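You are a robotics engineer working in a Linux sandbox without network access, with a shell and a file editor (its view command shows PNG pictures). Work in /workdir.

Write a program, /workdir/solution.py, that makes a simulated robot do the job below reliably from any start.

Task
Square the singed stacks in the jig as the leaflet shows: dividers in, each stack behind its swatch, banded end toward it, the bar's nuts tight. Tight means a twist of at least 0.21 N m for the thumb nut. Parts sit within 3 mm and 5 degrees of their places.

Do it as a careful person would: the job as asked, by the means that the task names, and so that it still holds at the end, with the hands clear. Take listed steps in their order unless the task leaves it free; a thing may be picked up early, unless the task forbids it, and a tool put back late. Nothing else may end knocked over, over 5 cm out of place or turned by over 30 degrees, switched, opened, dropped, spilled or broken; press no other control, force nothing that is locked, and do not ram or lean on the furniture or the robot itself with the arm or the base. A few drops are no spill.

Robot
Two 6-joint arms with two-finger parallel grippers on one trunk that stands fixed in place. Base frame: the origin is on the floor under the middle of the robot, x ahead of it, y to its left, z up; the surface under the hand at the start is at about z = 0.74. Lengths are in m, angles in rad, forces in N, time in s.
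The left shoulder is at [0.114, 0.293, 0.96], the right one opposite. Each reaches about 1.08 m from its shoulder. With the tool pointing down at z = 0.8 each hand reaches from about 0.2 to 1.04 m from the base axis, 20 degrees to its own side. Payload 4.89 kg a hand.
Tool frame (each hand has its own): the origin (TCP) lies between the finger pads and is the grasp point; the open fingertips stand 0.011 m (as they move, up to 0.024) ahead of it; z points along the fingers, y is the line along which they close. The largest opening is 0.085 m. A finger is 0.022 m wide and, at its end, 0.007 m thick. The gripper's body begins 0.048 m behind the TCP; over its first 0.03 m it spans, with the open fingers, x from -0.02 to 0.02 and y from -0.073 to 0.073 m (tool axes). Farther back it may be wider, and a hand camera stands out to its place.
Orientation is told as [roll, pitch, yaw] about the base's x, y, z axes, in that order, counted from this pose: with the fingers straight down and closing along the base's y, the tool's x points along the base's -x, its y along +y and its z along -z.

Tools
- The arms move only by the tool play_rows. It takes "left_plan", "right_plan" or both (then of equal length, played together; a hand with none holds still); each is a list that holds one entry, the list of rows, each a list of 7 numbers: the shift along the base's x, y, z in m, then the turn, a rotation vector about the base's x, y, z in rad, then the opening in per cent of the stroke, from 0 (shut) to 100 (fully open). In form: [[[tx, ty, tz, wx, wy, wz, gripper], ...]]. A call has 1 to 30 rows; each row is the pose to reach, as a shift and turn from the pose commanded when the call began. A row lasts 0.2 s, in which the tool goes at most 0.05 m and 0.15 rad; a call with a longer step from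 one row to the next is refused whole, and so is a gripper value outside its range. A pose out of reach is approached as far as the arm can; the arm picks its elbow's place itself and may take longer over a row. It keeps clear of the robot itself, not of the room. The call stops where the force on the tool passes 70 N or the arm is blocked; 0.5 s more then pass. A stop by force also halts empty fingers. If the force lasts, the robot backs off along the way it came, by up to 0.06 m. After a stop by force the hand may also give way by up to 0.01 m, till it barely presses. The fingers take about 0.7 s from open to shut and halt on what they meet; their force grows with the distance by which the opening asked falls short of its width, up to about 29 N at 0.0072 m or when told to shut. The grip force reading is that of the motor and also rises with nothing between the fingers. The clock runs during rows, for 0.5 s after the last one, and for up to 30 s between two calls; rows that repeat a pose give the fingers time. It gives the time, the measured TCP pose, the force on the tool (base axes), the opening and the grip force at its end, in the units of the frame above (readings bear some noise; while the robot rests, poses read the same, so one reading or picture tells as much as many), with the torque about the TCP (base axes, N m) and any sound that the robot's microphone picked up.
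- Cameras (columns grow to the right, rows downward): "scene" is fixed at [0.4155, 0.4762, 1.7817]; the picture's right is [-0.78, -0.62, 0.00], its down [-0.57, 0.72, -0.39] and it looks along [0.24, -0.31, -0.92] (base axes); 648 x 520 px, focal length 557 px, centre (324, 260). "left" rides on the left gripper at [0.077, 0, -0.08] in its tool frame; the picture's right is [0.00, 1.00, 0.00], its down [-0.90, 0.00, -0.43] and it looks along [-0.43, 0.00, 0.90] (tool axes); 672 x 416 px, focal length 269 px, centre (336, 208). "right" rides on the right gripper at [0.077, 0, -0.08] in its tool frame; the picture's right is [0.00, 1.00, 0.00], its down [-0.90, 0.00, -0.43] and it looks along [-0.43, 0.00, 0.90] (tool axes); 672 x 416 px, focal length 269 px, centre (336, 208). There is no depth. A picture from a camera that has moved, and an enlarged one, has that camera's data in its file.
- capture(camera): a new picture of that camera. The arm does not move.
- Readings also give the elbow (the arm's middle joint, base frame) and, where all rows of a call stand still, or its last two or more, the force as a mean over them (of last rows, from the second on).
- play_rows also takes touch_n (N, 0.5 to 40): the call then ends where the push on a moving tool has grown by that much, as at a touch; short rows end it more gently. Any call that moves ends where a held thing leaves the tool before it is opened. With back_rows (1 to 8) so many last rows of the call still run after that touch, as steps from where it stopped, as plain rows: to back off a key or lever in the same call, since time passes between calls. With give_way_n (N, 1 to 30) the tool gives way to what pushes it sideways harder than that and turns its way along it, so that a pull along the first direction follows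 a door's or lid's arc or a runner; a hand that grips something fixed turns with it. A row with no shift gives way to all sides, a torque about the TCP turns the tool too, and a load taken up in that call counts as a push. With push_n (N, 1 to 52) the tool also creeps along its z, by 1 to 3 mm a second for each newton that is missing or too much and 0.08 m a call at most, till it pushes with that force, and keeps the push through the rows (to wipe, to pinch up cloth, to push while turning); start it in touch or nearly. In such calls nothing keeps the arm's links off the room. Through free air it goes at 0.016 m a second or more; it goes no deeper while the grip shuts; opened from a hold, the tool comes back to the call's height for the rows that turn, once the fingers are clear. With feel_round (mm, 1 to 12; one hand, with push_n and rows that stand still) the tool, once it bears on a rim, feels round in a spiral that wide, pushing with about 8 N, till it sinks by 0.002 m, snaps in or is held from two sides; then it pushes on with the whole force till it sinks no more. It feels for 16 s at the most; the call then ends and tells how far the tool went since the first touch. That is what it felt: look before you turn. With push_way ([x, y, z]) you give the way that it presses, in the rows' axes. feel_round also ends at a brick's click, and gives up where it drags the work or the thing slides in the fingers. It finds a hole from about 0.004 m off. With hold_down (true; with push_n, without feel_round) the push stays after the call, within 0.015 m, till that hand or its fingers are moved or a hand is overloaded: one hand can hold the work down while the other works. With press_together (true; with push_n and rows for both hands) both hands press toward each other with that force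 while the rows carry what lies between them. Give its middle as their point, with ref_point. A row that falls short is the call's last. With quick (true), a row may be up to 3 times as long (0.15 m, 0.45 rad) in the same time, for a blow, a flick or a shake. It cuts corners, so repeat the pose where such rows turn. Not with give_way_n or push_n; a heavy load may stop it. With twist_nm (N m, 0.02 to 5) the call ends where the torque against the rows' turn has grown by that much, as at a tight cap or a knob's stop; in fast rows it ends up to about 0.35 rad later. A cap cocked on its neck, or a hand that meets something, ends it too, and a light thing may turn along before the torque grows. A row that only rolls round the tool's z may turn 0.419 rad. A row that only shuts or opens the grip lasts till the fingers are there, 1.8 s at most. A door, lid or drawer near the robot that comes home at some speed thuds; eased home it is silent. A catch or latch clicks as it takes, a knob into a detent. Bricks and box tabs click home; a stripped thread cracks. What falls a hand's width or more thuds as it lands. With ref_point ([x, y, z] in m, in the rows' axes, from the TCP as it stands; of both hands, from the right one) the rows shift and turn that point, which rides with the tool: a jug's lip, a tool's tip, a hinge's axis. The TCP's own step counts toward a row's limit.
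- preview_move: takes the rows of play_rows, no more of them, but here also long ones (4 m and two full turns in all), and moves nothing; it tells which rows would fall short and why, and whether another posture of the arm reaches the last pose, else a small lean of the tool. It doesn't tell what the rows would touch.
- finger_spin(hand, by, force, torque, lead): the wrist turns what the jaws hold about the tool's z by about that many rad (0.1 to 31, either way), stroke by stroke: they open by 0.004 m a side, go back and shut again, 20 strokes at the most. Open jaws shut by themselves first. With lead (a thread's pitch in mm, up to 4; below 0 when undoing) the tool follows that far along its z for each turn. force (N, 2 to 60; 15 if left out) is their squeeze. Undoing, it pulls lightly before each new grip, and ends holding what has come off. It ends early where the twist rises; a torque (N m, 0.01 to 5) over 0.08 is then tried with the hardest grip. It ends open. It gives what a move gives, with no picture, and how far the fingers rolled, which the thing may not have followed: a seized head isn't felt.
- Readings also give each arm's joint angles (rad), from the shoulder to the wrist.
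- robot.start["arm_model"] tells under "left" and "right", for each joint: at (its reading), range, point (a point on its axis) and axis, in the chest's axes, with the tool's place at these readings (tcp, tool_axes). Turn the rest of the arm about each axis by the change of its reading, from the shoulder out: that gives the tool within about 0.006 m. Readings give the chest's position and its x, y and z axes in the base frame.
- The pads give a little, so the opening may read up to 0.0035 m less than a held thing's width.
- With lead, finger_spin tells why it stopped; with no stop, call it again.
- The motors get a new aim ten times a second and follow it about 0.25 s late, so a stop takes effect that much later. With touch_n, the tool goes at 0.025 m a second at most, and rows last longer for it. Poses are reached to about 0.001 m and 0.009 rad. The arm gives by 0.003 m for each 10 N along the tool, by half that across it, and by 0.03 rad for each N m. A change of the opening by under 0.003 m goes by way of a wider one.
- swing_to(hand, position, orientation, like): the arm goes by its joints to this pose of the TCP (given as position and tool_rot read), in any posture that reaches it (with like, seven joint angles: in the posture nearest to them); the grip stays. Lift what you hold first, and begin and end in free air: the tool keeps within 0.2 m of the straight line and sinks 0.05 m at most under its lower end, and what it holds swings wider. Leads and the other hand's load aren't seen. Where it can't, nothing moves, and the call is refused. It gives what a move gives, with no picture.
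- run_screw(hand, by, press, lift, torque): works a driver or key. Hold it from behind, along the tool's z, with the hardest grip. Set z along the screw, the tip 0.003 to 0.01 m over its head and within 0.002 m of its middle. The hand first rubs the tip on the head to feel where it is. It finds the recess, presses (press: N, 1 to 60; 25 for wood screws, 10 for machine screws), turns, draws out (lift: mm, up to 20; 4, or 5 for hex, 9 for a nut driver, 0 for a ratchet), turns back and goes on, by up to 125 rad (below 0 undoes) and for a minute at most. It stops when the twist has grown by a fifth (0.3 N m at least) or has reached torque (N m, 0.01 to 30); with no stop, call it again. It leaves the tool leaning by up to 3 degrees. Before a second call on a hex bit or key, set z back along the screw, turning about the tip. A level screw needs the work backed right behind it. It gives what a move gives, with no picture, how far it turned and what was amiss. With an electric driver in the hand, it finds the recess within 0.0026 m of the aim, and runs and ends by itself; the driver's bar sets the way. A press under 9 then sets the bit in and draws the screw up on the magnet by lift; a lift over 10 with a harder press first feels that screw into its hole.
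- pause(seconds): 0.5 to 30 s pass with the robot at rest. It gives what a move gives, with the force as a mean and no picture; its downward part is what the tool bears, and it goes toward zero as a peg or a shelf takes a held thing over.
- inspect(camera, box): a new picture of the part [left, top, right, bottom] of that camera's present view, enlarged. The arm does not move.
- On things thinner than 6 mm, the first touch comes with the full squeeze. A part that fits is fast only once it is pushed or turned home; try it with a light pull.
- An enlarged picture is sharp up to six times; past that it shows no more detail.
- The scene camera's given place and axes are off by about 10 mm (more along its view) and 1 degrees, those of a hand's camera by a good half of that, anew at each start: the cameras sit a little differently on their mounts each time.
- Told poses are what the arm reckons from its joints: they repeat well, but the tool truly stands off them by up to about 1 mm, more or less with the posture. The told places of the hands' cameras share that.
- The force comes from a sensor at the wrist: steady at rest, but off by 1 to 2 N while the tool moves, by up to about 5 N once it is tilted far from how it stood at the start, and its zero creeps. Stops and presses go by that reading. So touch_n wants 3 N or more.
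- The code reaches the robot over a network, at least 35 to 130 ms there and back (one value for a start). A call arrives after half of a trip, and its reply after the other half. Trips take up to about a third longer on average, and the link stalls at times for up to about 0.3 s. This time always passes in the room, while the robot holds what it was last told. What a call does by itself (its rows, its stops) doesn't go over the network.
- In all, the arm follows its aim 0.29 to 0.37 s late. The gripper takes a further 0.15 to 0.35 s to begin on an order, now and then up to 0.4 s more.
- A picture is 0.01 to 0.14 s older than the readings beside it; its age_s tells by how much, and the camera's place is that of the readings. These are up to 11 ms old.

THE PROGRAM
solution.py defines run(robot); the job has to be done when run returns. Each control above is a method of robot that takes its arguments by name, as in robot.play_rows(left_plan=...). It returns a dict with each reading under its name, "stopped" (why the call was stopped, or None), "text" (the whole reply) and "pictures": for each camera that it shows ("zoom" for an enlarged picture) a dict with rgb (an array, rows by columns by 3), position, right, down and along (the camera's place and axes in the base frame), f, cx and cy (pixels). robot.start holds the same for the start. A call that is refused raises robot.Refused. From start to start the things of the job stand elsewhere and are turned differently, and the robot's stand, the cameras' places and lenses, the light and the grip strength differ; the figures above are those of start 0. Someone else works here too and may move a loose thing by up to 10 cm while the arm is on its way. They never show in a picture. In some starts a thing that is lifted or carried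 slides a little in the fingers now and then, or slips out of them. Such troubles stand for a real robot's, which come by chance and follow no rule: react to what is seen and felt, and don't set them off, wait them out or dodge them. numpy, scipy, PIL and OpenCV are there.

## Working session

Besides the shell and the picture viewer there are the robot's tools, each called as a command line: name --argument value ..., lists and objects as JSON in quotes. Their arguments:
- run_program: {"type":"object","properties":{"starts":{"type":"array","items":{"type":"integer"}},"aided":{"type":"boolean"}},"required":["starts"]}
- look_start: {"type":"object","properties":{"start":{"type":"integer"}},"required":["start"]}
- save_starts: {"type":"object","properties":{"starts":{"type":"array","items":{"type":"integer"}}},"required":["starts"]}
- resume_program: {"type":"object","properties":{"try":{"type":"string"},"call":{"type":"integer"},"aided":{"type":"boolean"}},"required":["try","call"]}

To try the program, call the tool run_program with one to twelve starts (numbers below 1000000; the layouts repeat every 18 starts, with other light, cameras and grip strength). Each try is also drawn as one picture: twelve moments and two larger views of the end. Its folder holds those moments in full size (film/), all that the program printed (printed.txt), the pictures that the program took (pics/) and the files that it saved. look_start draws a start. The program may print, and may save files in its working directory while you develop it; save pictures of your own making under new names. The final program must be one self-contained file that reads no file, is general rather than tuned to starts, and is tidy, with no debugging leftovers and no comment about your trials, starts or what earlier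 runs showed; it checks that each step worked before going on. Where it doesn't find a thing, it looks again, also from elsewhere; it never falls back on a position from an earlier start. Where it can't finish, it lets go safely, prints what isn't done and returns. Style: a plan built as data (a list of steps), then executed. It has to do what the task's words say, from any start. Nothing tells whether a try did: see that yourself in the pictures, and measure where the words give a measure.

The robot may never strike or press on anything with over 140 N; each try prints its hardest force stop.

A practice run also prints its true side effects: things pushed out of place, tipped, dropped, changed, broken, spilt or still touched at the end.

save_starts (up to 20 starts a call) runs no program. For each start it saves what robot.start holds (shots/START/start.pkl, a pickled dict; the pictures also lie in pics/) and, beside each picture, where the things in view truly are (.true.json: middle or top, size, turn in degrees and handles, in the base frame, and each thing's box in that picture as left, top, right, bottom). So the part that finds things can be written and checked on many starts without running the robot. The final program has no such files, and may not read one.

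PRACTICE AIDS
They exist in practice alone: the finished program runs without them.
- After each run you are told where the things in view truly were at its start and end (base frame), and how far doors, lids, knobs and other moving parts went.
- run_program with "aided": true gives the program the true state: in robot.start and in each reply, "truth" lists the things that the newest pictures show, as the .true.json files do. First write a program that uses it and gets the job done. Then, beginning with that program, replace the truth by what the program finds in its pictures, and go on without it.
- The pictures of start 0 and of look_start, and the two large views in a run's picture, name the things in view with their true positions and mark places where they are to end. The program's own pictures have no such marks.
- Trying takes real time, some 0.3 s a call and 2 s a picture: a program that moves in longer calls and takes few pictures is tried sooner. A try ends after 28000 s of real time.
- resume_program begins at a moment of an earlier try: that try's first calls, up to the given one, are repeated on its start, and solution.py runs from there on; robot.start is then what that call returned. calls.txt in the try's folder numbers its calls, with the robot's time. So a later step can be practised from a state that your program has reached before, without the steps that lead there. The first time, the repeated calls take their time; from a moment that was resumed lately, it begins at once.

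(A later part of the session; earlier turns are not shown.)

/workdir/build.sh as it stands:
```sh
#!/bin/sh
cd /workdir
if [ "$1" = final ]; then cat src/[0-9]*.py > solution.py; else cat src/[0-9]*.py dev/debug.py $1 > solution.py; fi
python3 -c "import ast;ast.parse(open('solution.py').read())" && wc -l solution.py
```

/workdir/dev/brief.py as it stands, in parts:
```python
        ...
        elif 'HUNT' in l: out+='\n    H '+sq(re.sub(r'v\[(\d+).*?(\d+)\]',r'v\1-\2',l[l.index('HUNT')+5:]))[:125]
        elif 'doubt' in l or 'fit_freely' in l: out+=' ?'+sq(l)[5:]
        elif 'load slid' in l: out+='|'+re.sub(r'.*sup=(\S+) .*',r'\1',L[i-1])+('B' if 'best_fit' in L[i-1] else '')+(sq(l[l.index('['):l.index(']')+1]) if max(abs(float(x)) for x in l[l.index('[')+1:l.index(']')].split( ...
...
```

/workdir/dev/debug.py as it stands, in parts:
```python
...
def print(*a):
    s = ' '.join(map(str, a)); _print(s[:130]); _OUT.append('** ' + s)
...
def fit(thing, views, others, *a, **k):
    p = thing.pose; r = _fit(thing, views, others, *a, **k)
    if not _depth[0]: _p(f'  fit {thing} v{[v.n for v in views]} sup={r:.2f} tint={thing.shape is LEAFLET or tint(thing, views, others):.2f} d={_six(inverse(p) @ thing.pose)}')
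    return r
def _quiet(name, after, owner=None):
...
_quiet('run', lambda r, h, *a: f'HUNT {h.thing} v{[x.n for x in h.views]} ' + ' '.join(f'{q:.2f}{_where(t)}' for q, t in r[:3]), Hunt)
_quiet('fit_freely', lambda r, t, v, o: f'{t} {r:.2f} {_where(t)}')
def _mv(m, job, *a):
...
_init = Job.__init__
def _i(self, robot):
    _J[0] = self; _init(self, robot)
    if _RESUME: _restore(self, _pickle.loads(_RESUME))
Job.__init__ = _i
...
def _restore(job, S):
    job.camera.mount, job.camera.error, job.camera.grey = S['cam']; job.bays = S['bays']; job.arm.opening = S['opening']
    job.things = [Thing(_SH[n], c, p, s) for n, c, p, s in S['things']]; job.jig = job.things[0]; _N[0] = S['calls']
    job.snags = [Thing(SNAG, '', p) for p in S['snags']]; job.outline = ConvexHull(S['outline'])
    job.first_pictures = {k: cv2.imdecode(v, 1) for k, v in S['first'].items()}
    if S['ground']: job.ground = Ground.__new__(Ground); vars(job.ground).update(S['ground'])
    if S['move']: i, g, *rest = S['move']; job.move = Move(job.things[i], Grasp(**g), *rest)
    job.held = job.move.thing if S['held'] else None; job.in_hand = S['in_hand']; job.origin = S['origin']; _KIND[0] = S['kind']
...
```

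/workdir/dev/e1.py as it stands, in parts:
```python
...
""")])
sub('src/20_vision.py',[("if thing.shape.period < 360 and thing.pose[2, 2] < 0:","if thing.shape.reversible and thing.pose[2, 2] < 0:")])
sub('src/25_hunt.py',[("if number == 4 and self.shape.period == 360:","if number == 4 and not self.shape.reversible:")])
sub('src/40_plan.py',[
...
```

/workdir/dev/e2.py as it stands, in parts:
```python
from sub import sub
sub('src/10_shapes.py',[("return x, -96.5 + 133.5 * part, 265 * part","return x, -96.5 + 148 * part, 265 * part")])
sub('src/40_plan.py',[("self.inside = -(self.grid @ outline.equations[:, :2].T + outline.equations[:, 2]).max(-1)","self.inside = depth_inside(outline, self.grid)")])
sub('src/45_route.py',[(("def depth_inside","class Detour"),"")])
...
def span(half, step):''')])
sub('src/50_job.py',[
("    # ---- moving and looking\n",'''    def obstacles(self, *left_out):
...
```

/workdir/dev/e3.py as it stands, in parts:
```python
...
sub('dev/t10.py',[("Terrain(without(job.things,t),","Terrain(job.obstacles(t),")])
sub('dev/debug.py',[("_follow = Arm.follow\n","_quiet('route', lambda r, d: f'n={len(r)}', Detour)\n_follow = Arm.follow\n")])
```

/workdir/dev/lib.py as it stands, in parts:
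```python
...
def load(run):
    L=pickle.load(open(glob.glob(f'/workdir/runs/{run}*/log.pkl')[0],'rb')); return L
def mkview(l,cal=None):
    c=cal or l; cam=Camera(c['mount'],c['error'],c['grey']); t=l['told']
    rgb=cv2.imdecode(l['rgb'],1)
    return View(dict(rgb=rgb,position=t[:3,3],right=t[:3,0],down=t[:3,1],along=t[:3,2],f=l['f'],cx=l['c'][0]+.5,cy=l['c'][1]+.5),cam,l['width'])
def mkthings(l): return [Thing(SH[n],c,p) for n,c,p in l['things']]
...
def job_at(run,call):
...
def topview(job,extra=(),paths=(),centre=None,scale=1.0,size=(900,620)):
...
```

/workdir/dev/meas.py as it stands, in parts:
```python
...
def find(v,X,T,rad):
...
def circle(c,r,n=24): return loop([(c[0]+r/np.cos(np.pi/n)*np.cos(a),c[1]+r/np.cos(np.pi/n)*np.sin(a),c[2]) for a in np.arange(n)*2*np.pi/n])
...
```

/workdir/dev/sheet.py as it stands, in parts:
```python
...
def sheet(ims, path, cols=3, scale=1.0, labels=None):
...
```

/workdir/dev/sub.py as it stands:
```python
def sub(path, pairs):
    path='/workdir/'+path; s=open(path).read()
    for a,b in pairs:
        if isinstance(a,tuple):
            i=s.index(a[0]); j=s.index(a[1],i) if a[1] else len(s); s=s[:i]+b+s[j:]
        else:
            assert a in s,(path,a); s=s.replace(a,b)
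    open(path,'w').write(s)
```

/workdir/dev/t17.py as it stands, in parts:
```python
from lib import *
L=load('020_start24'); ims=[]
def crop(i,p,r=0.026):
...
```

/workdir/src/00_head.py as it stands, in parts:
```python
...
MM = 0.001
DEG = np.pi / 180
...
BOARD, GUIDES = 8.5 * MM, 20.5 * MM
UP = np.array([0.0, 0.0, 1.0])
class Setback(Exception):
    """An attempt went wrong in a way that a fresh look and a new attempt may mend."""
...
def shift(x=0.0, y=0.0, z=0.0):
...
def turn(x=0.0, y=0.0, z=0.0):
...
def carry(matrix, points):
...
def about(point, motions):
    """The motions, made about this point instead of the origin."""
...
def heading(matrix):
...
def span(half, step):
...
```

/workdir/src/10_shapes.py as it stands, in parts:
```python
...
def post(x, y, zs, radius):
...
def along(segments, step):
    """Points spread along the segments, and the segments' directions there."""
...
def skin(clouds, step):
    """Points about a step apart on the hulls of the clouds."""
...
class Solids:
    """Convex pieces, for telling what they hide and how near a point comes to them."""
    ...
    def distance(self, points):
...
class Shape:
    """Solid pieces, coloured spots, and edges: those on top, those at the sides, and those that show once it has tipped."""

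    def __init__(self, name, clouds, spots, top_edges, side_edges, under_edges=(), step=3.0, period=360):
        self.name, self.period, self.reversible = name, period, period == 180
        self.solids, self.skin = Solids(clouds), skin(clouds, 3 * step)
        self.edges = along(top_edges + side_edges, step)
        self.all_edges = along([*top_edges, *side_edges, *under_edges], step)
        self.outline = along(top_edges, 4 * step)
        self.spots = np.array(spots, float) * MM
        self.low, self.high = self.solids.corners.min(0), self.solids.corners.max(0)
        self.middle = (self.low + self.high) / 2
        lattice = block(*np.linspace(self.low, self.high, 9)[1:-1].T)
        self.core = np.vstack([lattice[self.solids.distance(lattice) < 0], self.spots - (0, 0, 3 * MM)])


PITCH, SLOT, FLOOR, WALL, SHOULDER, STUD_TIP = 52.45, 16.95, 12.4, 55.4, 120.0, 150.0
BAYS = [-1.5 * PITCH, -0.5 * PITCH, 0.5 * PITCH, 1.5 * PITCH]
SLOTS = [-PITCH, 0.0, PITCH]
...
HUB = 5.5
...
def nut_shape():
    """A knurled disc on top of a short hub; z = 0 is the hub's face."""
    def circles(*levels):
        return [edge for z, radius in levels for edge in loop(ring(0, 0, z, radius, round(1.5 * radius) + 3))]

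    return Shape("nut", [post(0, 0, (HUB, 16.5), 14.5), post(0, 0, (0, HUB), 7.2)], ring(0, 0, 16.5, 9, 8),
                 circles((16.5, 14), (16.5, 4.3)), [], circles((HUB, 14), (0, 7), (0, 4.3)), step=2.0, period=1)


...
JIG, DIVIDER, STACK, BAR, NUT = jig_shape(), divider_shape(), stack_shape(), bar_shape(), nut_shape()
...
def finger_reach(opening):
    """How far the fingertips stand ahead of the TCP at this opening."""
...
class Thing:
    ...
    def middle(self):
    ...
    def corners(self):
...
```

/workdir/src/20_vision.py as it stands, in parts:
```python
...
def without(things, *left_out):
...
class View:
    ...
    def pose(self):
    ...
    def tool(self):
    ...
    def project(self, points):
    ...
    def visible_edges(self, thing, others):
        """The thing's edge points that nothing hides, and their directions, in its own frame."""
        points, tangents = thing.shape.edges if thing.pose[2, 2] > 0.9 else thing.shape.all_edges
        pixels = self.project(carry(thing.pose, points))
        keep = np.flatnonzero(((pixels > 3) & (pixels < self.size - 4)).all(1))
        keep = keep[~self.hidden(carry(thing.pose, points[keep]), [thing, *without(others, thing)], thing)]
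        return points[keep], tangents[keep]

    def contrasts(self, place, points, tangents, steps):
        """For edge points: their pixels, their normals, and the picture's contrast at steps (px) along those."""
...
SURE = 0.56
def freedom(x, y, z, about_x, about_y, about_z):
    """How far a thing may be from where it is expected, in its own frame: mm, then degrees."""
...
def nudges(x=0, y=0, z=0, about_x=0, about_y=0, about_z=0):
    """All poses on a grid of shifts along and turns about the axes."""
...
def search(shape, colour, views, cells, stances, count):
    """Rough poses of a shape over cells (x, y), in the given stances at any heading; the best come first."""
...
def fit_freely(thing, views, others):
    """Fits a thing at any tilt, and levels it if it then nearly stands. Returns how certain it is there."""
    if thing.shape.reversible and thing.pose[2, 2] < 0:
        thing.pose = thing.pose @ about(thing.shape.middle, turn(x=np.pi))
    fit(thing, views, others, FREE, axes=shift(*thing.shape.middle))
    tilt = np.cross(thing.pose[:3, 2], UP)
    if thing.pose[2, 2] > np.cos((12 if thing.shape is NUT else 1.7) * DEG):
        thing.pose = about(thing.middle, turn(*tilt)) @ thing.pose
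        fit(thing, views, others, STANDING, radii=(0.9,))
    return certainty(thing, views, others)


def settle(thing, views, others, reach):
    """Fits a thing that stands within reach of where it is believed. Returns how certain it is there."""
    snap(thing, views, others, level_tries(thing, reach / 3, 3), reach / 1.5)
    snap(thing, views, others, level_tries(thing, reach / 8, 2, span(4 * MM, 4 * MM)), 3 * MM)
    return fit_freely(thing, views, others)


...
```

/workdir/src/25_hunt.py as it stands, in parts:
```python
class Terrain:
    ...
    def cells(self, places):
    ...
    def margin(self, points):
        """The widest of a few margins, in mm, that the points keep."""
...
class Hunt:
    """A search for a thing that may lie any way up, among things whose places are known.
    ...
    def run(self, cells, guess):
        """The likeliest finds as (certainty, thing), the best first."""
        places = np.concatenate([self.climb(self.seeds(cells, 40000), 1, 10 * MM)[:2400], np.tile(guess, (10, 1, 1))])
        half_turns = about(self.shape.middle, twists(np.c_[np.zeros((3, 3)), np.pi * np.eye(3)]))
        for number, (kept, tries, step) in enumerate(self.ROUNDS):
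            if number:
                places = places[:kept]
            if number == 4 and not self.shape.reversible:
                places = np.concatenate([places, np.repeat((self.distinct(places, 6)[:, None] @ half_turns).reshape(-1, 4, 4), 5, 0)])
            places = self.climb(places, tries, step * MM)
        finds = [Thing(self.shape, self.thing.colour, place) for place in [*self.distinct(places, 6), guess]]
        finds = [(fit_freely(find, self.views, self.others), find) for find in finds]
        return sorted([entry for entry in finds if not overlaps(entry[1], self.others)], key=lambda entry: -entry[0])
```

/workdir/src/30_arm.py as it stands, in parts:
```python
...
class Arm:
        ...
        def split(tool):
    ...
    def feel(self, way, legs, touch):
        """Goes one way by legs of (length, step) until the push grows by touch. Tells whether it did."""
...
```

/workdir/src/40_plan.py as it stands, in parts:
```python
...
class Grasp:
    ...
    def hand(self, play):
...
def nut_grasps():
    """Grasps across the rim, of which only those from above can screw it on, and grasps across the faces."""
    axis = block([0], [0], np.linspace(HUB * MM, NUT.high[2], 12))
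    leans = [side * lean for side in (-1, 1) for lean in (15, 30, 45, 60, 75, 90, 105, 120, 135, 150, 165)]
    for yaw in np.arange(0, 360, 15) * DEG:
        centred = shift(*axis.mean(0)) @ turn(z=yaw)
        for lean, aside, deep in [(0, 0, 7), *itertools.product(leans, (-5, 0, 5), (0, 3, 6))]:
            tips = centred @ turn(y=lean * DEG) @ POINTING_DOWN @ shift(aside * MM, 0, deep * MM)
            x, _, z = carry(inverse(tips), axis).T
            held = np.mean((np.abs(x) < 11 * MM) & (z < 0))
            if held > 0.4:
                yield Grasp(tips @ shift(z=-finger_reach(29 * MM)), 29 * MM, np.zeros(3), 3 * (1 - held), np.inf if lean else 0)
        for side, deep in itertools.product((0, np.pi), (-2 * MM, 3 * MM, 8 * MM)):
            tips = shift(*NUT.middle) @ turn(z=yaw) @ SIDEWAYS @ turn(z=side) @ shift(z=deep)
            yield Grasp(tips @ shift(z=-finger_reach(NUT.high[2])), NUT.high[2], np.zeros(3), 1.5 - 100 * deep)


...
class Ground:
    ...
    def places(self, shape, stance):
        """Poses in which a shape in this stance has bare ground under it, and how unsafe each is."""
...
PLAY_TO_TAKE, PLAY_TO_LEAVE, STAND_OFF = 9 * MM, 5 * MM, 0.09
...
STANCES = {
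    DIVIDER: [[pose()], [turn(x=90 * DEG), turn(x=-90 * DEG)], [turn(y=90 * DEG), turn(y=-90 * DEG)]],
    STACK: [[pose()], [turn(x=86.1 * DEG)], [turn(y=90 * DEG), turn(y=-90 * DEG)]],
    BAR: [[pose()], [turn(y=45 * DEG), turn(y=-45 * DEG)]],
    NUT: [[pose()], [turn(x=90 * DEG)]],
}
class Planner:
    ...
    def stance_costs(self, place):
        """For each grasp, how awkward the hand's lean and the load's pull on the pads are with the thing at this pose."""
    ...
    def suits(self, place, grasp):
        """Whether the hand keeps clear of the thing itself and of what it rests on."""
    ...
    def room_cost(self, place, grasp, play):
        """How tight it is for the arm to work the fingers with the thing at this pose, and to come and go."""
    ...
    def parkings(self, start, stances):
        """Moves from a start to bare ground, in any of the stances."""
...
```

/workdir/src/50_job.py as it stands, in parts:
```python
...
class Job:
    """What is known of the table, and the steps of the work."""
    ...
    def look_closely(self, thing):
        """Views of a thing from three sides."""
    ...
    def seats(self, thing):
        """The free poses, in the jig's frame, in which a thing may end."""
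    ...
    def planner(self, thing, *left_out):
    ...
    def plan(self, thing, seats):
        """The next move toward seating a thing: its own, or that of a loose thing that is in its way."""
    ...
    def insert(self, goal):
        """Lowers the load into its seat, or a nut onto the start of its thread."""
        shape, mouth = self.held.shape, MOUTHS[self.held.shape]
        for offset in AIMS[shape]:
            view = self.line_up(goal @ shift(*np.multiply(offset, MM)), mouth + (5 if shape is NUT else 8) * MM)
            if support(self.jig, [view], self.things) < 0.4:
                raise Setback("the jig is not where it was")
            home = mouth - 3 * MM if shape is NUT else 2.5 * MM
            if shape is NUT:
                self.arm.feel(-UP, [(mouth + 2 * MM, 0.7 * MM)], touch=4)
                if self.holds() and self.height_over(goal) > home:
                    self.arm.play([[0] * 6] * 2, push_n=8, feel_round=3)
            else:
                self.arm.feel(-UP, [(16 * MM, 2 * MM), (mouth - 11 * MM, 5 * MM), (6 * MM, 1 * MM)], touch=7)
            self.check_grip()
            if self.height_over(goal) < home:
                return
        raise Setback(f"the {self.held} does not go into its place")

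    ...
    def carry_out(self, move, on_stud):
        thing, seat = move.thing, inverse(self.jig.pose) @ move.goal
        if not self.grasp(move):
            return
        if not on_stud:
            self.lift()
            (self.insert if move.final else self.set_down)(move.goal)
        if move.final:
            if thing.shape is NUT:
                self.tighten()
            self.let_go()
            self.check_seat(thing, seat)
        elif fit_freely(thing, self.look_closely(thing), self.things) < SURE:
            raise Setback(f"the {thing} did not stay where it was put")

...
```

View /workdir/tmp/a.png

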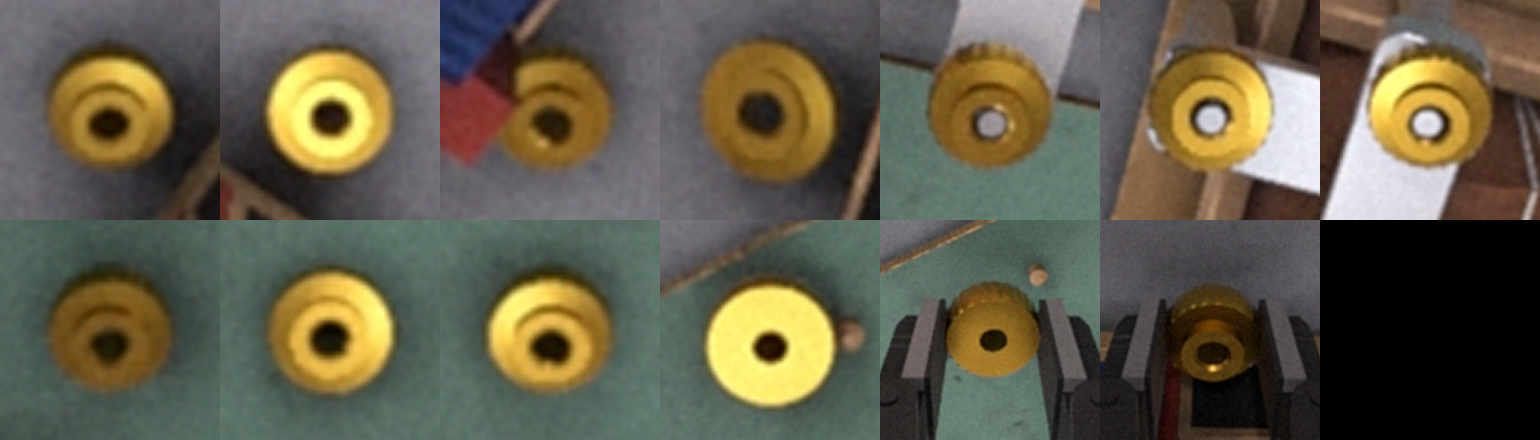

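```bash
cd /workdir/dev && cat > t18.py <<'E'
from lib import *
L=load('020_start24')
for ids,p in (((68,69,71),(.7183,.2976,.7395)),((107,108,109),(.5925,.0201,.7483)),((122,123,124),(.5925,.0201,.7483)),((143,144,145),(.5536,-.0809,.7483))):
    V=[mkview(L[i]) for i in ids]; R=[]
    for z in np.arange(8,20,0.5):
        for r in np.arange(3,16,0.25):
            a=np.arange(24)*np.pi/12; P=np.c_[r*np.cos(a),r*np.sin(a),0*a+z]*MM; T=np.c_[-np.sin(a),np.cos(a),0*a]
            R.append((np.mean([np.sqrt(v.contrasts(shift(*p),P,T,span(.5,.5))[2][:,0]).mean() for v in V]),r,z))
    R=np.array(R); print([R[(R[:,1]>a)&(R[:,1]<b)][R[(R[:,1]>a)&(R[:,1]<b)][:,0].argmax()] for a,b in((2,6),(6.4,11),(11,16))])
E
python3 t18.py
```

```text
[array([ 0.82,  4.  , 16.  ]), array([0.49, 6.5 , 8.  ]), array([ 0.63, 14.5 , 11.  ])]
[array([ 0.84,  3.75, 16.5 ]), array([0.5 , 6.75, 8.  ]), array([ 0.59, 14.25, 11.  ])]
[array([ 0.83,  3.75, 16.5 ]), array([0.49, 6.5 , 8.  ]), array([ 0.58, 14.25, 11.  ])]
[array([ 0.84,  3.75, 16.5 ]), array([ 0.48,  6.5 , 11.  ]), array([ 0.57, 14.25, 11.  ])]
```

```bash
cd /workdir/dev && cat > t18.py <<'E'
from lib import *
L=load('020_start24')
k=[k for k in range(56,76) if L[k]['held'] and L[k]['things'][L[k]['held']][0]=='nut']
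ims=[]
for i,p in ((k[1],None),(71,(.7183,.2976,.7395)),(109,(.5925,.0201,.7483))):
    v=mkview(L[i])
    if p is None:
        t=Thing(NUT,'brass',v.tool@L[i]['in_hand']@shift(z=16.5*MM)@turn(x=np.pi)); t.pose=shift(z=5.5*MM)@t.pose; print(fit(t,[v],[],freedom(5,5,5,1,1,1),radii=(3,1.6,.9,.6))); P=t.pose
    else: P=shift(*p)@shift(z=16.5*MM)@turn(x=np.pi)
    c=carry(P,NUT.middle); u=v.project(c[None])[0]; s=240/(0.02*v.focal/np.linalg.norm(v.eye-c))
    im=cv2.warpAffine(v.rgb,np.array([[s,0,240-u[0]*s],[0,s,240-u[1]*s]]),(480,480),flags=cv2.INTER_CUBIC)
    im=np.clip(im*1.4,0,255).astype(np.uint8)
    for z,r,col in ((0,8.5,(255,0,0)),(5.5,8.5,(0,255,0)),(5.5,14.25,(0,0,255)),(0,4,(255,255,255))):
        a=np.arange(24)*np.pi/12
        for q in (v.project(carry(P,np.c_[r*np.cos(a),r*np.sin(a),0*a+z]*MM))-u)*s+240: cv2.circle(im,tuple(map(int,q)),2,col,-1)
    ims.append(im)
sheet(ims,'/workdir/tmp/a.png',cols=3,scale=0.8)
E
python3 t18.py
```

```text
0.6037594676017761
```

View /workdir/tmp/a.png

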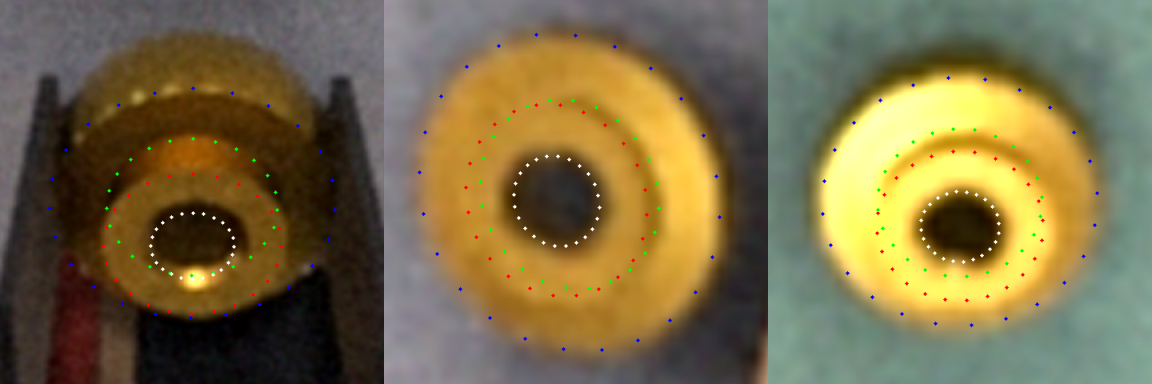

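```bash
cd /workdir/dev && python3 - <<'E'
from sub import sub
sub('src/10_shapes.py',[
(('    """Solid pieces, coloured spots, and edges','        self.outline = along'),'''    """Solid pieces, coloured spots, and edges: on top, at the sides, underneath, and those that show only from aside."""

    def __init__(self, name, clouds, spots, top_edges, side_edges, under_edges=(), faint_edges=(), step=3.0, period=360):
        self.name, self.period, self.reversible = name, period, period == 180
        self.solids, self.skin = Solids(clouds), skin(clouds, 3 * step)
        self.edges = along(top_edges + side_edges, step)
        self.upended_edges = along([*top_edges, *side_edges, *under_edges], step)
        self.all_edges = along([*top_edges, *side_edges, *under_edges, *faint_edges], step)
'''),
('''        self.core = np.vstack([lattice[self.solids.distance(lattice) < 0], self.spots - (0, 0, 3 * MM)])
''','''        self.core = np.vstack([lattice[self.solids.distance(lattice) < 0], self.spots - (0, 0, 3 * MM)])

    def edges_at(self, place):
        return self.edges if place[2, 2] > 0.9 else self.upended_edges if place[2, 2] < -0.9 else self.all_edges
'''),
('post(0, 0, (0, HUB), 7.2)]','post(0, 0, (0, HUB), 8.5)]'),
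('circles((HUB, 14), (0, 7), (0, 4.3)), step=2.0, period=1)','circles((HUB, 14), (0, 4.3)), circles((0, 8.5)), step=2.0, period=1)')])
sub('src/20_vision.py',[('thing.shape.edges if thing.pose[2, 2] > 0.9 else thing.shape.all_edges','thing.shape.edges_at(thing.pose)'),
('''    tilt = np.cross(thing.pose[:3, 2], UP)
    if thing.pose[2, 2] > np.cos(''','''    tilt = np.cross(thing.pose[:3, 2], UP) * np.sign(thing.pose[2, 2])
    if abs(thing.pose[2, 2]) > np.cos(''')])
sub('src/25_hunt.py',[('''        finds = [(fit_freely(find, self.views, self.others), find) for find in finds]
''','''        finds = [(fit_freely(find, self.views, self.others), find) for find in finds]
        if self.shape is NUT:
            turned_over = about((0, 0, (HUB * MM + NUT.high[2]) / 2), turn(x=np.pi))
            twins = [replace(find, pose=find.pose @ turned_over) for _, find in finds]
            finds += [(fit_freely(twin, self.views, self.others), twin) for twin in twins]
''')])
E
cat > t19.py <<'E'
from lib import *
import re
for f in sorted(glob.glob('/workdir/runs/0[12]*/log.txt')):
    H=[l for l in open(f) if 'HUNT brass' in l and len(re.search(r'v\[(.*?)\]',l).group(1).split(','))==3]
    if not H: continue
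    L=pickle.load(open(f.replace('.txt','.pkl'),'rb')); off=0
    for l in H:
        ids=eval(re.search(r'v(\[.*?\])',l).group(1)); m=re.search(r'\] ([\d.]+)\[(.*?)\]up',l)
        if not m or float(m.group(1))<.4: continue
        p=np.array(m.group(2).split(),float)*MM; V=[mkview(L[i]) for i in ids]; th=mkthings(L[ids[0]])
        nuts=sorted([t for t in th if t.shape is NUT],key=lambda t:-np.linalg.norm(t.middle-p)); oth=[t for t in th if t.shape is not NUT]
        g=Thing(NUT,'brass',shift(*p-NUT.middle)); job=Job.__new__(Job)
        F=Hunt(g,V,oth,th[0].pose[2,3]).run(job.cells(p,0.05),g.pose); best={}
        for q,t in F: best.setdefault(round(t.pose[2,2]*2),f'{q:.2f} z{t.middle[2]*1e3:.1f} up{t.pose[2,2]:.2f}')
        print(f.split('/')[-2],ids[0],' | '.join(list(best.values())[:3]),flush=True)
E
timeout 500 python3 t19.py; grep -n "== plan at call 62" -A75 ../runs/020_start23/log.txt | grep -E "touch_n|slid" | cut -c1-200 | sed 's/stopped in row/row/; s/  */ /g' | head -14
```

```text
017_start3 119 0.99 z756.8 up1.00 | 0.81 z762.3 up-1.00
017_start7 131 0.69 z847.6 up0.37 | 0.37 z850.1 up-0.38 | 0.31 z851.5 up-1.00
017_start7 145 0.64 z847.5 up0.34 | 0.38 z850.1 up-0.35 | 0.37 z851.1 up-1.00
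017_start7 156 0.63 z847.5 up0.33 | 0.40 z850.0 up-0.32 | 0.31 z846.6 up1.00
017_start7 167 0.66 z846.6 up0.35 | 0.36 z845.0 up1.00 | 0.36 z850.4 up-1.00
018_start19 81 0.99 z757.6 up1.00 | 0.77 z763.2 up-1.00
018_start19 101 0.81 z883.7 up1.00 | 0.67 z889.2 up-1.00
018_start32 58 1.00 z757.5 up1.00 | 0.81 z763.1 up-1.00
018_start32 70 0.70 z754.7 up-0.00 | 0.25 z754.5 up1.00 | 0.25 z758.1 up-1.00
018_start32 82 1.00 z748.4 up1.00 | 0.79 z753.9 up-1.00
018_start32 94 1.00 z748.6 up1.00 | 0.75 z753.9 up-1.00
018_start32 106 0.99 z748.6 up1.00 | 0.80 z754.1 up-1.00
020_start24 68 0.93 z747.8 up-1.00 | 0.91 z742.5 up1.00
020_start24 85 0.77 z883.1 up-1.00
020_start24 107 0.94 z756.7 up-1.00 | 0.87 z751.3 up1.00
020_start24 122 0.94 z757.1 up-1.00 | 0.89 z751.7 up1.00
020_start24 143 0.92 z756.8 up-1.00 | 0.85 z751.3 up1.00
020_start24 160 0.81 z883.0 up-1.00
020_start24 180 0.73 z894.3 up-0.79 | 0.71 z890.1 up0.78
020_start24 194 0.69 z894.1 up-0.79 | 0.67 z889.9 up0.78
96- [67] t=209 play l [17] {'touch_n': 6} p=[1013.5 540. 802.2] w=25.2 F=[2.1 1. 0.5] T=[-12. 24. -22.] 
98- [69] t=213 play l [8] {'touch_n': 12} p=[1013.1 540.3 836.4] w=16.0 F=[ 2.3 0.5 -1.9] T=[-11. 24. -22.] 
101- load slid [-0.8 0.6 -1.7 0.1 -1.2 -0.1] jigsup=0.00
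107- load slid [-0.8 0.5 -1.8 0.1 -1.3 -0.1] jigsup=0.88
109- [75] t=228 play l [21] {'touch_n': 7} p=[766.8 223.1 807.4] w=16.0 F=[2.5 0.9 0.8] T=[-15. 18. -21.] row 19 (left hand): the force on the tool changed by as much as was asked; the c
112- load slid [-0.7 0.3 -1.9 0.1 -0.7 -0.1] jigsup=0.93
116- load slid [-0.7 0.3 -2. 0.1 -0.6 -0.1] jigsup=0.89
120- load slid [-0.7 0.3 -2. 0.1 -0.5 -0.1] jigsup=0.86
122- [82] t=239 play l [21] {'touch_n': 7} p=[767.7 222.7 807.4] w=16.0 F=[2.5 0.9 0.2] T=[-15. 23. -17.] row 21 (left hand): the force on the tool changed by as much as was asked; the c
125- load slid [-0.7 0. -1.8 0. -0.5 -0.1] jigsup=0.91
129- load slid [-0.8 0. -2.1 -0. -0.5 -0. ] jigsup=0.88
131- [87] t=249 play l [21] {'touch_n': 7} p=[768.1 223.2 807.1] w=16.0 F=[ 2.1 0.8 -0.1] T=[-23. 18. -20.] row 21 (left hand): the force on the tool changed by as much as was asked; th
134- load slid [-0.8 0.2 -1.8 0.1 -0.4 -0.1] jigsup=0.89
138- load slid [-0.9 0.3 -1.9 0.1 -0.5 -0.1] jigsup=0.87
```

```bash
cd /workdir/dev && python3 - <<'E'
from sub import sub
sub('src/25_hunt.py',[(('        finds = [(fit_freely(find, self.views','        return sorted([entry'),'''        finds = [(fit_resting(find, self.views, self.others, self.table), find) for find in finds]
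''')])
sub('src/20_vision.py',[('''def settle(thing, views, others, reach):''','''def fit_resting(thing, views, others, table):
    """Fits a thing at any tilt, and a nut either way up, doubting the way in which it would be sunk into the ground."""
    if thing.shape is not NUT:
        return fit_freely(thing, views, others)
    results = []
    for side in (pose(), about((0, 0, (HUB * MM + NUT.high[2]) / 2), turn(x=np.pi))):
        nut = replace(thing, pose=thing.pose @ side)
        sureness, foot = fit_freely(nut, views, without(others, thing)), nut.corners[:, 2].min() - table
        results.append((sureness - 0.15 * (abs(foot) > 2.5 * MM and foot < BOARD - 2.5 * MM), nut.pose))
    sureness, thing.pose = max(results, key=lambda result: result[0])
    return sureness


def settle(thing, views, others, reach):''')])
sub('src/50_job.py',[('elif fit_freely(thing, self.look_closely(thing), self.things) < SURE:','elif fit_resting(thing, self.look_closely(thing), self.things, self.table) < SURE:'),
('home = mouth - 3 * MM if shape is NUT else 2.5 * MM','home = mouth - 3 * MM if shape is NUT else 5 * MM'),
('''            if shape is NUT:
                self.arm.feel(-UP''','''            if shape is NUT:
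                if self.in_hand[2, 2] > -np.cos(4 * DEG) or np.hypot(*carry(self.in_hand, NUT.middle)[:2]) > 3 * MM:
                    raise Setback(f"the {self.held} sits askew in the fingers")
                self.arm.feel(-UP''')])
sub('dev/debug.py',[("_quiet('fit_freely', lambda r, t, v, o:","_quiet('fit_freely', None)\n_quiet('fit_resting', lambda r, t, v, o, z:"),
("if _RESUME: _restore(self, _pickle.loads(_RESUME))","if _RESUME and robot.start['t'] > 5: _restore(self, _pickle.loads(_RESUME))")])
sub('dev/brief.py',[("'fit_freely' in l","'fit_freely' in l or 'fit_resting' in l")])
E
cat resume.py; cat > t20.py <<'E'
from lib import *
job=job_at('020_start24',238); nut=min([t for t in job.parts if t.shape is NUT],key=lambda t:t.middle[1]); nut.pose=shift(*nut.middle[:2],job.table+16.5*MM)@turn(x=np.pi)
for k in range(3):
    t0=time.time(); m=job.plan(nut,job.seats(nut)); g=m.grasp
    print(f'{time.time()-t0:.0f}s',m.final,round(m.cost,1),g.width,carry(g.hold,[0,0,finger_reach(g.width)])*1e3,[round(np.arccos(-(p@g.hold)[2,2])/DEG) for p in (nut.pose,m.goal)],carry(m.goal,NUT.middle),m.goal[2,:3]); nut.pose=m.goal
E
python3 t20.py
```

```text
import sys,pickle,glob,os,base64
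run,k=sys.argv[1],int(sys.argv[2])
A=pickle.load(open(glob.glob(f'/workdir/runs/{run}*/states.pkl')[0],'rb')); S=dict(A[k],first=A['first'])
open('/workdir/dev/x.py','w').write(f"import base64\n_RESUME=base64.b64decode({base64.b64encode(pickle.dumps(S))!r})\n"+'\n'.join(sys.argv[3:])+'\n')
os.system('/workdir/build.sh dev/x.py'); print('call',S['calls'],S['kind'])Traceback (most recent call last):
  File "/workdir/dev/t20.py", line 4, in <module>
    t0=time.time(); m=job.plan(nut,job.seats(nut)); g=m.grasp
                      ~~~~~~~~^^^^^^^^^^^^^^^^^^^^
  File "/workdir/src/50_job.py", line 329, in plan
    raise Setback(f"there is no room to take the {thing}")
lib.Setback: there is no room to take the brass nut
```

```bash
cd /workdir/dev && cat > t21.py <<'E'
from lib import *
job=job_at('020_start24',238); nut=min([t for t in job.parts if t.shape is NUT],key=lambda t:t.middle[1]); nut.pose=shift(*nut.middle[:2],job.table+16.5*MM)@turn(x=np.pi)
P=job.planner(nut); print(nut.middle,job.table)
def d(m,start): g=m.grasp; return f'c={m.cost:.1f} w={g.width*1e3:.0f} tip={carry(g.hold,[0,0,finger_reach(g.width)])*1e3} lean={[round(np.arccos(-(p@g.hold)[2,2])/DEG) for p in (start,m.goal)]}'
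for st in STANCES[NUT]:
    t0=time.time(); M=P.parkings(nut.pose,st); print(len(M),time.time()-t0,[d(m,nut.pose) for m in M[:1]])
from collections import Counter
for name,place in (('inv',nut.pose),('side',shift(.6,0,job.table+14.5*MM)@turn(x=90*DEG)),('up',shift(.6,0,job.table))):
    c=P.stance_costs(place); print(name,sorted(Counter((round(np.arccos(-(place@g.hold)[2,2])/DEG),round(g.width*1e3)) for g,k in zip(P.grasps,c) if k<9 and P.suits(place,g)).items()))
E
python3 t21.py
```

```text
[0.72 0.3  0.75] 0.7400154494590607
0 0.25441813468933105 []
0 0.17362666130065918 []
inv [((15, 29), 144), ((30, 29), 48), ((45, 29), 48)]
side [((0, 16), 6), ((0, 29), 18), ((15, 16), 12), ((15, 29), 72), ((21, 29), 56), ((30, 16), 12), ((30, 29), 48), ((33, 29), 24), ((45, 16), 12), ((45, 29), 32), ((47, 29), 24), ((60, 16), 6), ((60, 29), 14), ((61, 29), 8)]/workdir/dev/t21.py:9: RuntimeWarning: invalid value encountered in arccos
  c=P.stance_costs(place); print(name,sorted(Counter((round(np.arccos(-(place@g.hold)[2,2])/DEG),round(g.width*1e3)) for g,k in zip(P.grasps,c) if k<9 and P.suits(place,g)).items()))
Traceback (most recent call last):
  File "/workdir/dev/t21.py", line 9, in <module>
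    c=P.stance_costs(place); print(name,sorted(Counter((round(np.arccos(-(place@g.hold)[2,2])/DEG),round(g.width*1e3)) for g,k in zip(P.grasps,c) if k<9 and P.suits(place,g)).items()))
                                               ~~~~~~~^^^^^^^^^^^^^^^^^^^^^^^^^^^^^^^^^^^^^^^^^^^^^^^^^^^^^^^^^^^^^^^^^^^^^^^^^^^^^^^^^^^^^^^^^^^^^^^^^^^^^^^^^^^^^^^^^^^^^^^^
  File "/workdir/dev/t21.py", line 9, in <genexpr>
    c=P.stance_costs(place); print(name,sorted(Counter((round(np.arccos(-(place@g.hold)[2,2])/DEG),round(g.width*1e3)) for g,k in zip(P.grasps,c) if k<9 and P.suits(place,g)).items()))
                                                        ~~~~~^^^^^^^^^^^^^^^^^^^^^^^^^^^^^^^^^^^^^
ValueError: cannot convert float NaN to integer
```

```bash
cd /workdir/dev && cat > t21.py <<'E'
from lib import *
job=job_at('020_start24',238); nut=min([t for t in job.parts if t.shape is NUT],key=lambda t:t.middle[1]); nut.pose=shift(*nut.middle[:2],job.table+16.5*MM)@turn(x=np.pi)
P=job.planner(nut); pl,co=job.ground.places(NUT,STANCES[NUT][1][0]); print(len(pl)); side=pl[co.argmin()]
c=P.stance_costs(nut.pose)+P.stance_costs(side); ln=lambda p,g:round(np.arccos(np.clip(-(p@g.hold)[2,2],-1,1))/DEG)
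for g,k in zip(P.grasps,c):
    if k<9 and P.suits(nut.pose,g) and P.suits(side,g): print(ln(nut.pose,g),ln(side,g),carry(g.hold,[0,0,finger_reach(g.width)])*1e3,P.room_cost(nut.pose,g,PLAY_TO_TAKE),P.room_cost(side,g,PLAY_TO_LEAVE))
print(heading(nut.pose))
E
python3 t21.py
```

```text
5034
45 45 [-0.   -3.54  7.46] inf 0
30 60 [-0.   -4.33  8.5 ] inf inf
45 45 [-0.   -3.54  7.46] inf inf
0.0
```

```bash
cd /workdir/dev && python3 - <<'E'
from sub import sub
sub('src/40_plan.py',[('NUT: [[pose()], [turn(x=90 * DEG)]],','NUT: [[pose()], turn(x=90 * DEG) @ nudges(about_z=np.arange(0, 360, 30) * DEG)],')])
E
python3 t20.py; python3 resume.py 020_start24 203
```

```text
2188 solution.py
call 203 recover
Traceback (most recent call last):
  File "/workdir/dev/t20.py", line 4, in <module>
    t0=time.time(); m=job.plan(nut,job.seats(nut)); g=m.grasp
                      ~~~~~~~~^^^^^^^^^^^^^^^^^^^^
  File "/workdir/src/50_job.py", line 329, in plan
    raise Setback(f"there is no room to take the {thing}")
lib.Setback: there is no room to take the brass nut
```

```bash
cd /workdir/dev && cat > t21.py <<'E'
from lib import *
job=job_at('020_start24',238); nut=min([t for t in job.parts if t.shape is NUT],key=lambda t:t.middle[1]); nut.pose=shift(*nut.middle[:2],job.table+16.5*MM)@turn(x=np.pi)
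P=job.planner(nut); ln=lambda p,g:round(np.arccos(np.clip(-(p@g.hold)[2,2],-1,1))/DEG)
def d(m,start): g=m.grasp; return f'c={m.cost:.1f} w={g.width*1e3:.0f} tip={carry(g.hold,[0,0,finger_reach(g.width)])*1e3} lean={[ln(p,g) for p in (start,m.goal)]} {m.goal[:3,3]}'
M=P.parkings(nut.pose,STANCES[NUT][1]); print(len(M),[d(m,nut.pose) for m in M[:1]])
for g,k in zip(P.grasps,P.stance_costs(nut.pose)):
    if k<9 and ln(nut.pose,g)==45 and P.suits(nut.pose,g) and abs(carry(g.hold,[0,0,finger_reach(g.width)])[2]-.00746)<1e-4:
        tool=nut.pose@g.hold; print((tool[:3,2]*10).round(),P.room_cost(nut.pose,g,PLAY_TO_LEAVE),P.terrain.margin(carry(tool,g.hand(PLAY_TO_LEAVE))),end=' | ')
side=shift(.62,-.02,job.table+23*MM)@turn(x=90*DEG); M=P.parkings(side,STANCES[NUT][0]); print(len(M),[d(m,side) for m in M[:1]])
cv2.imwrite('../tmp/a.png',topview(job,scale=0.7,size=(640,380))[...,::-1])
E
python3 t21.py
```

```text
0 []
[ 7. -0. -7.] inf 1 | [-7. -0. -7.] inf 0 | [ 7. -2. -7.] 0.2 4 | [-7.  2. -7.] inf 0 | [ 6. -4. -7.] 0 6 | [-6.  4. -7.] inf 0 | [ 5. -5. -7.] 0 6 | [-5.  5. -7.] inf 0 | [ 4. -6. -7.] 0 6 | [-4.  6. -7.] inf 0 | [ 2. -7. -7.] 0.2 4 | [-2.  7. -7.] inf 0 | [ 0. -7. -7.] 2.0 1 | [-0.  7. -7.] inf 0 | [-2. -7. -7.] inf 0 | [ 2.  7. -7.] inf 0 | [-4. -6. -7.] inf 0 | [ 4.  6. -7.] inf 0 | [-5. -5. -7.] inf 0 | [ 5.  5. -7.] inf 0 | [-6. -4. -7.] inf 0 | [ 6.  4. -7.] inf 0 | [-7. -2. -7.] inf 0 | [ 7.  2. -7.] inf 0 | [-7. -0. -7.] inf 0 | [ 7.  0. -7.] inf 1 | [-7.  2. -7.] inf 0 | [ 7. -2. -7.] inf 4 | [-6.  4. -7.] inf 0 | [ 6. -4. -7.] inf 6 | [-5.  5. -7.] inf 0 | [ 5. -5. -7.] inf 6 | [-4.  6. -7.] inf 0 | [ 4. -6. -7.] inf 6 | [-2.  7. -7.] inf 0 | [ 2. -7. -7.] inf 4 | [-0.  7. -7.] inf 0 | [ 0. -7. -7.] inf 1 | [ 2.  7. -7.] inf 0 | [-2. -7. -7.] inf 0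 | [ 4.  6. -7.] inf 0 | [-4. -6. -7.] inf 0 | [ 5.  5. -7.] inf 0 | [-5. -5. -7.] inf 0 | [ 6.  4. -7.] inf 0 | [-6. -4. -7.] inf 0 | [ 7.  2. -7.] inf 0 | [-7. -2. -7.] inf 0 | 92 ['c=1.5 w=29 tip=[-0.   -5.1  13.83] lean=[30, 60] [ 0.61 -0.02  0.75]']
```

View /workdir/tmp/a.png

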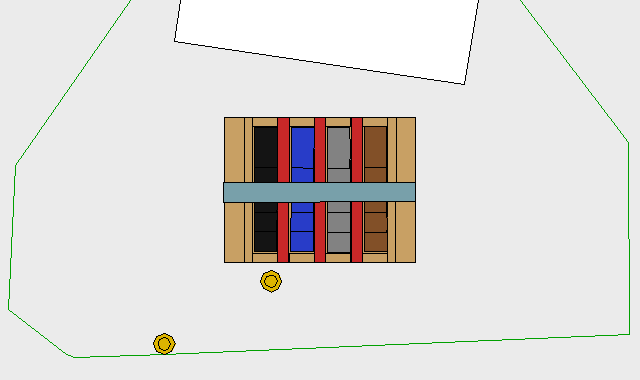

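```bash
cd /workdir/dev && python3 - <<'E'
from sub import sub
sub('src/40_plan.py',[('for lean in (15, 30, 45, 60, 75, 90, 105, 120, 135, 150, 165)]','for lean in (*range(15, 180, 15), 35, 55, 125, 145)]')])
E
cat > t20.py <<'E'
from lib import *
job=job_at('020_start24',238); nut=min([t for t in job.parts if t.shape is NUT],key=lambda t:t.middle[1]); J=job.jig.pose
for p,z in ((nut.middle[:2],0),(carry(J,[.16,0,0])[:2],0),(carry(J,[0,.125,0])[:2],0),(carry(J,[-.3,-.05,0])[:2],BOARD),(carry(J,[-.4,.1,0])[:2],BOARD),(carry(J,[.1,-.2,0])[:2],0)):
    nut.pose=shift(*p,job.table+z+16.5*MM)@turn(x=np.pi); out=''
    for k in range(4):
        t0=time.time()
        try: m=job.plan(nut,job.seats(nut)); g=m.grasp
        except Setback as e: out+='NONE'; break
        out+=f'{time.time()-t0:.0f}s c{m.cost:.1f} {[round(np.arccos(np.clip(-(p@g.hold)[2,2],-1,1))/DEG) for p in (nut.pose,m.goal)]} tip{(carry(g.hold,[0,0,finger_reach(g.width)])*1e3).round()} z{m.goal[2,3]:.3f} up{m.goal[2,2]:.0f}| '; nut.pose=m.goal
        if m.final: break
    print(out,flush=True)
E
python3 t20.py
```

```text
4s c3.5 [35, 55] tip[2. 4. 8.] z0.763 up0| 1s c1.5 [30, 60] tip[ 4.  7. 12.] z0.749 up1| 0s c0.2 [0, 0] tip[0. 0. 4.] z0.874 up1| 
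3s c3.7 [35, 55] tip[ 2. -4.  8.] z0.763 up0| 1s c1.5 [30, 60] tip[ 3. -4. 14.] z0.749 up1| 0s c0.2 [0, 0] tip[0. 0. 4.] z0.874 up1| 
NONE
3s c3.5 [35, 55] tip[-0. -4.  8.] z0.764 up0| 1s c2.0 [30, 60] tip[-0. -5. 14.] z0.749 up1| 0s c0.2 [0, 0] tip[0. 0. 4.] z0.874 up1| 
NONE
4s c3.2 [35, 55] tip[-0. -4.  8.] z0.764 up0| 1s c1.5 [30, 60] tip[-0. -5. 14.] z0.749 up1| 0s c0.2 [0, 0] tip[0. 0. 4.] z0.874 up1| 
```

```bash
cd /workdir/dev && python3 - <<'E'
from sub import sub
sub('src/40_plan.py',[('leans = [side * lean for side in (-1, 1) for lean in (*range(15, 180, 15), 35, 55, 125, 145)]','leans = [180] + [side * lean for side in (-1, 1) for lean in (*range(15, 180, 15), 35, 55, 125, 145)]'),
('np.arange(0, 360, 30) * DEG)],\n}','np.arange(0, 360, 30) * DEG), [turn(x=np.pi)]],\n}')])
E
python3 t20.py | cut -c1-150; python3 resume.py 020_start24 203
```

```text
4s c3.5 [35, 55] tip[2. 4. 8.] z0.763 up0| 1s c1.5 [30, 60] tip[ 4.  7. 12.] z0.749 up1| 0s c0.2 [0, 0] tip[0. 0. 4.] z0.874 up1| 
4s c3.7 [35, 55] tip[ 2. -4.  8.] z0.763 up0| 1s c1.5 [30, 60] tip[ 4. -7. 12.] z0.749 up1| 0s c0.2 [0, 0] tip[0. 0. 4.] z0.874 up1| 
7s c4.0 [0, 0] tip[ 4.  4. 11.] z0.765 up-1| 4s c2.9 [35, 55] tip[-2. -4.  8.] z0.763 up0| 1s c1.5 [30, 60] tip[-4. -7. 12.] z0.749 up1| 0s c0.2 [0, 0
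3s c3.5 [35, 55] tip[-0. -4.  8.] z0.764 up0| 1s c2.0 [30, 60] tip[-0. -5. 14.] z0.749 up1| 0s c0.2 [0, 0] tip[0. 0. 4.] z0.874 up1| 
12s c3.8 [45, 45] tip[3. 1. 7.] z0.765 up-1| 4s c3.3 [35, 55] tip[-2. -4.  8.] z0.763 up0| 1s c2.0 [30, 60] tip[-3. -4. 14.] z0.749 up1| 0s c0.2 [0, 0
4s c3.2 [35, 55] tip[-0. -4.  8.] z0.764 up0| 1s c1.5 [30, 60] tip[-0. -5. 14.] z0.749 up1| 0s c0.2 [0, 0] tip[0. 0. 4.] z0.874 up1| 
2188 solution.py
call 203 recover
```

resume_program --try "020_start24" --call 203

```text
start 24: the program ran to its end; ended at 516 s after 0 calls; force stops 0; side effects: none; picture: runs/021_start24/film.png
truly, at the start (base frame, m): squaring jig middle [0.761, 0.156, 0.815], turned -135.0 degrees; black lining stack middle [0.484, -0.065, 0.802], turned -135.0 degrees; blue lining stack middle [0.859, 0.363, 0.802], turned -138.0 degrees; grey lining stack middle [0.585, 0.037, 0.802], turned 45.0 degrees; brown lining stack middle [0.965, 0.461, 0.802], turned -138.0 degrees; divider middle [1.018, 0.509, 0.784], turned -138.0 degrees; divider middle [0.909, 0.409, 0.784], turned -138.0 degrees; divider middle [0.537, -0.011, 0.784], turned -135.0 degrees; clamp bar middle [0.409, -0.098, 0.756], turned -45.0 degrees; thumb nut middle [0.85, 0.562, 0.757], turned -11.0 degrees; thumb nut middle [0.763, 0.468, 0.757], turned 132.0 degrees; divider board middle [0.488, -0.018, 0.75], turned -135.0 degrees; squaring leaflet middle [0.947, -0.05, 0.873], turned -144.0 degrees
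truly, at the end (base frame, m): squaring jig middle [0.761, 0.156, 0.815], turned -135.0 degrees; black lining stack middle [0.817, 0.21, 0.807], turned -135.0 degrees; blue lining stack middle [0.78, 0.173, 0.807], turned -135.0 degrees; grey lining stack middle [0.742, 0.136, 0.807], turned -135.0 degrees; brown lining stack middle [0.705, 0.099, 0.807], turned -135.0 degrees; divider middle [0.798, 0.193, 0.789], turned -135.0 degrees; divider middle [0.724, 0.118, 0.789], turned -135.0 degrees; divider middle [0.761, 0.156, 0.789], turned -135.0 degrees; clamp bar middle [0.759, 0.159, 0.868], turned 45.0 degrees; thumb nut middle [0.718, 0.297, 0.748], turned -103.0 degrees; thumb nut middle [0.763, 0.468, 0.757], turned 132.0 degrees; stack board middle [0.918, 0.458, 0.75], turned -138.0 degrees; divider board middle [0.488, -0.018, 0.75], turned -135.0 degrees; sandal leaflet middle [0.471, -0.698, 0.983], turned -135.0 degrees; squaring leaflet middle [0.947, -0.05, 0.873], turned -144.0 degrees
: _run(robot)
         ~~~~^^^^^^^
  File "solution.py", line 2040, in run
    job, left = Job(robot), PLAN
                ~~~^^^^^^^
  File "solution.py", line 2129, in _i
    _J[0] = self; _init(self, robot)
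                  ~~~~~^^^^^^^^^^^^^
  File "solution.py", line 1485, in __init__
    self.camera = Camera(inverse(self.arm.pose) @ camera_pose(robot.start["pictures"]["left"]))
                                                              ~~~~~~~~~~~~~~~~~~~~~~~^^^^^^^^
KeyError: 'left'
```

```bash
cd /workdir; python3 dev/brief.py 021 -a | cut -c1-220
```

```text
##### 021_start24
 ** Traceback (most recent call last): rss 86 cpu 0
```

```bash
cd /workdir/dev && python3 - <<'E'
from sub import sub
sub('dev/debug.py',[("    _J[0] = self; _init(self, robot)\n","    if 'left' not in robot.start.get('pictures', {}): robot.start['pictures'] = robot.capture(camera='left')['pictures']\n    _J[0] = self; _init(self, robot)\n")])
E
python3 resume.py 020_start24 203; rm -rf ../runs/021*
```

```text
2189 solution.py
call 203 recover
```

resume_program --try "020_start24" --call 203

```text
start 24: the program ran to its end; ended at 1241 s after 164 calls; force stops 0; side effects: none; picture: runs/022_start24/film.png
truly, at the start (base frame, m): squaring jig middle [0.761, 0.156, 0.815], turned -135.0 degrees; black lining stack middle [0.484, -0.065, 0.802], turned -135.0 degrees; blue lining stack middle [0.859, 0.363, 0.802], turned -138.0 degrees; grey lining stack middle [0.585, 0.037, 0.802], turned 45.0 degrees; brown lining stack middle [0.965, 0.461, 0.802], turned -138.0 degrees; divider middle [1.018, 0.509, 0.784], turned -138.0 degrees; divider middle [0.909, 0.409, 0.784], turned -138.0 degrees; divider middle [0.537, -0.011, 0.784], turned -135.0 degrees; clamp bar middle [0.409, -0.098, 0.756], turned -45.0 degrees; thumb nut middle [0.85, 0.562, 0.757], turned -11.0 degrees; thumb nut middle [0.763, 0.468, 0.757], turned 132.0 degrees; divider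 board middle [0.488, -0.018, 0.75], turned -135.0 degrees; squaring leaflet middle [0.947, -0.05, 0.873], turned -144.0 degrees
truly, at the end (base frame, m): squaring jig middle [0.761, 0.156, 0.815], turned -135.0 degrees; black lining stack middle [0.817, 0.21, 0.807], turned -135.0 degrees; blue lining stack middle [0.78, 0.173, 0.807], turned -135.0 degrees; grey lining stack middle [0.742, 0.136, 0.807], turned -135.0 degrees; brown lining stack middle [0.705, 0.1, 0.807], turned -135.0 degrees; divider middle [0.798, 0.193, 0.789], turned -135.0 degrees; divider middle [0.724, 0.118, 0.789], turned -135.0 degrees; divider middle [0.761, 0.156, 0.789], turned -135.0 degrees; clamp bar middle [0.759, 0.159, 0.868], turned 45.0 degrees; thumb nut middle [0.671, 0.072, 0.883], turned 129.0 degrees; thumb nut middle [0.845, 0.245, 0.883], turned 128.0 degrees; stack board middle [0.918, 0.458, 0.75], turned -138.0 degrees; squaring leaflet middle [0.947, -0.05, 0.873], turned -144.0 degrees; sandal leaflet middle [0.471, -0.698, 0.983], turned -135.0 degrees
look over the table: resumed
thumb nuts tight: the brass nut did not stay where it was put
All steps are done.
```

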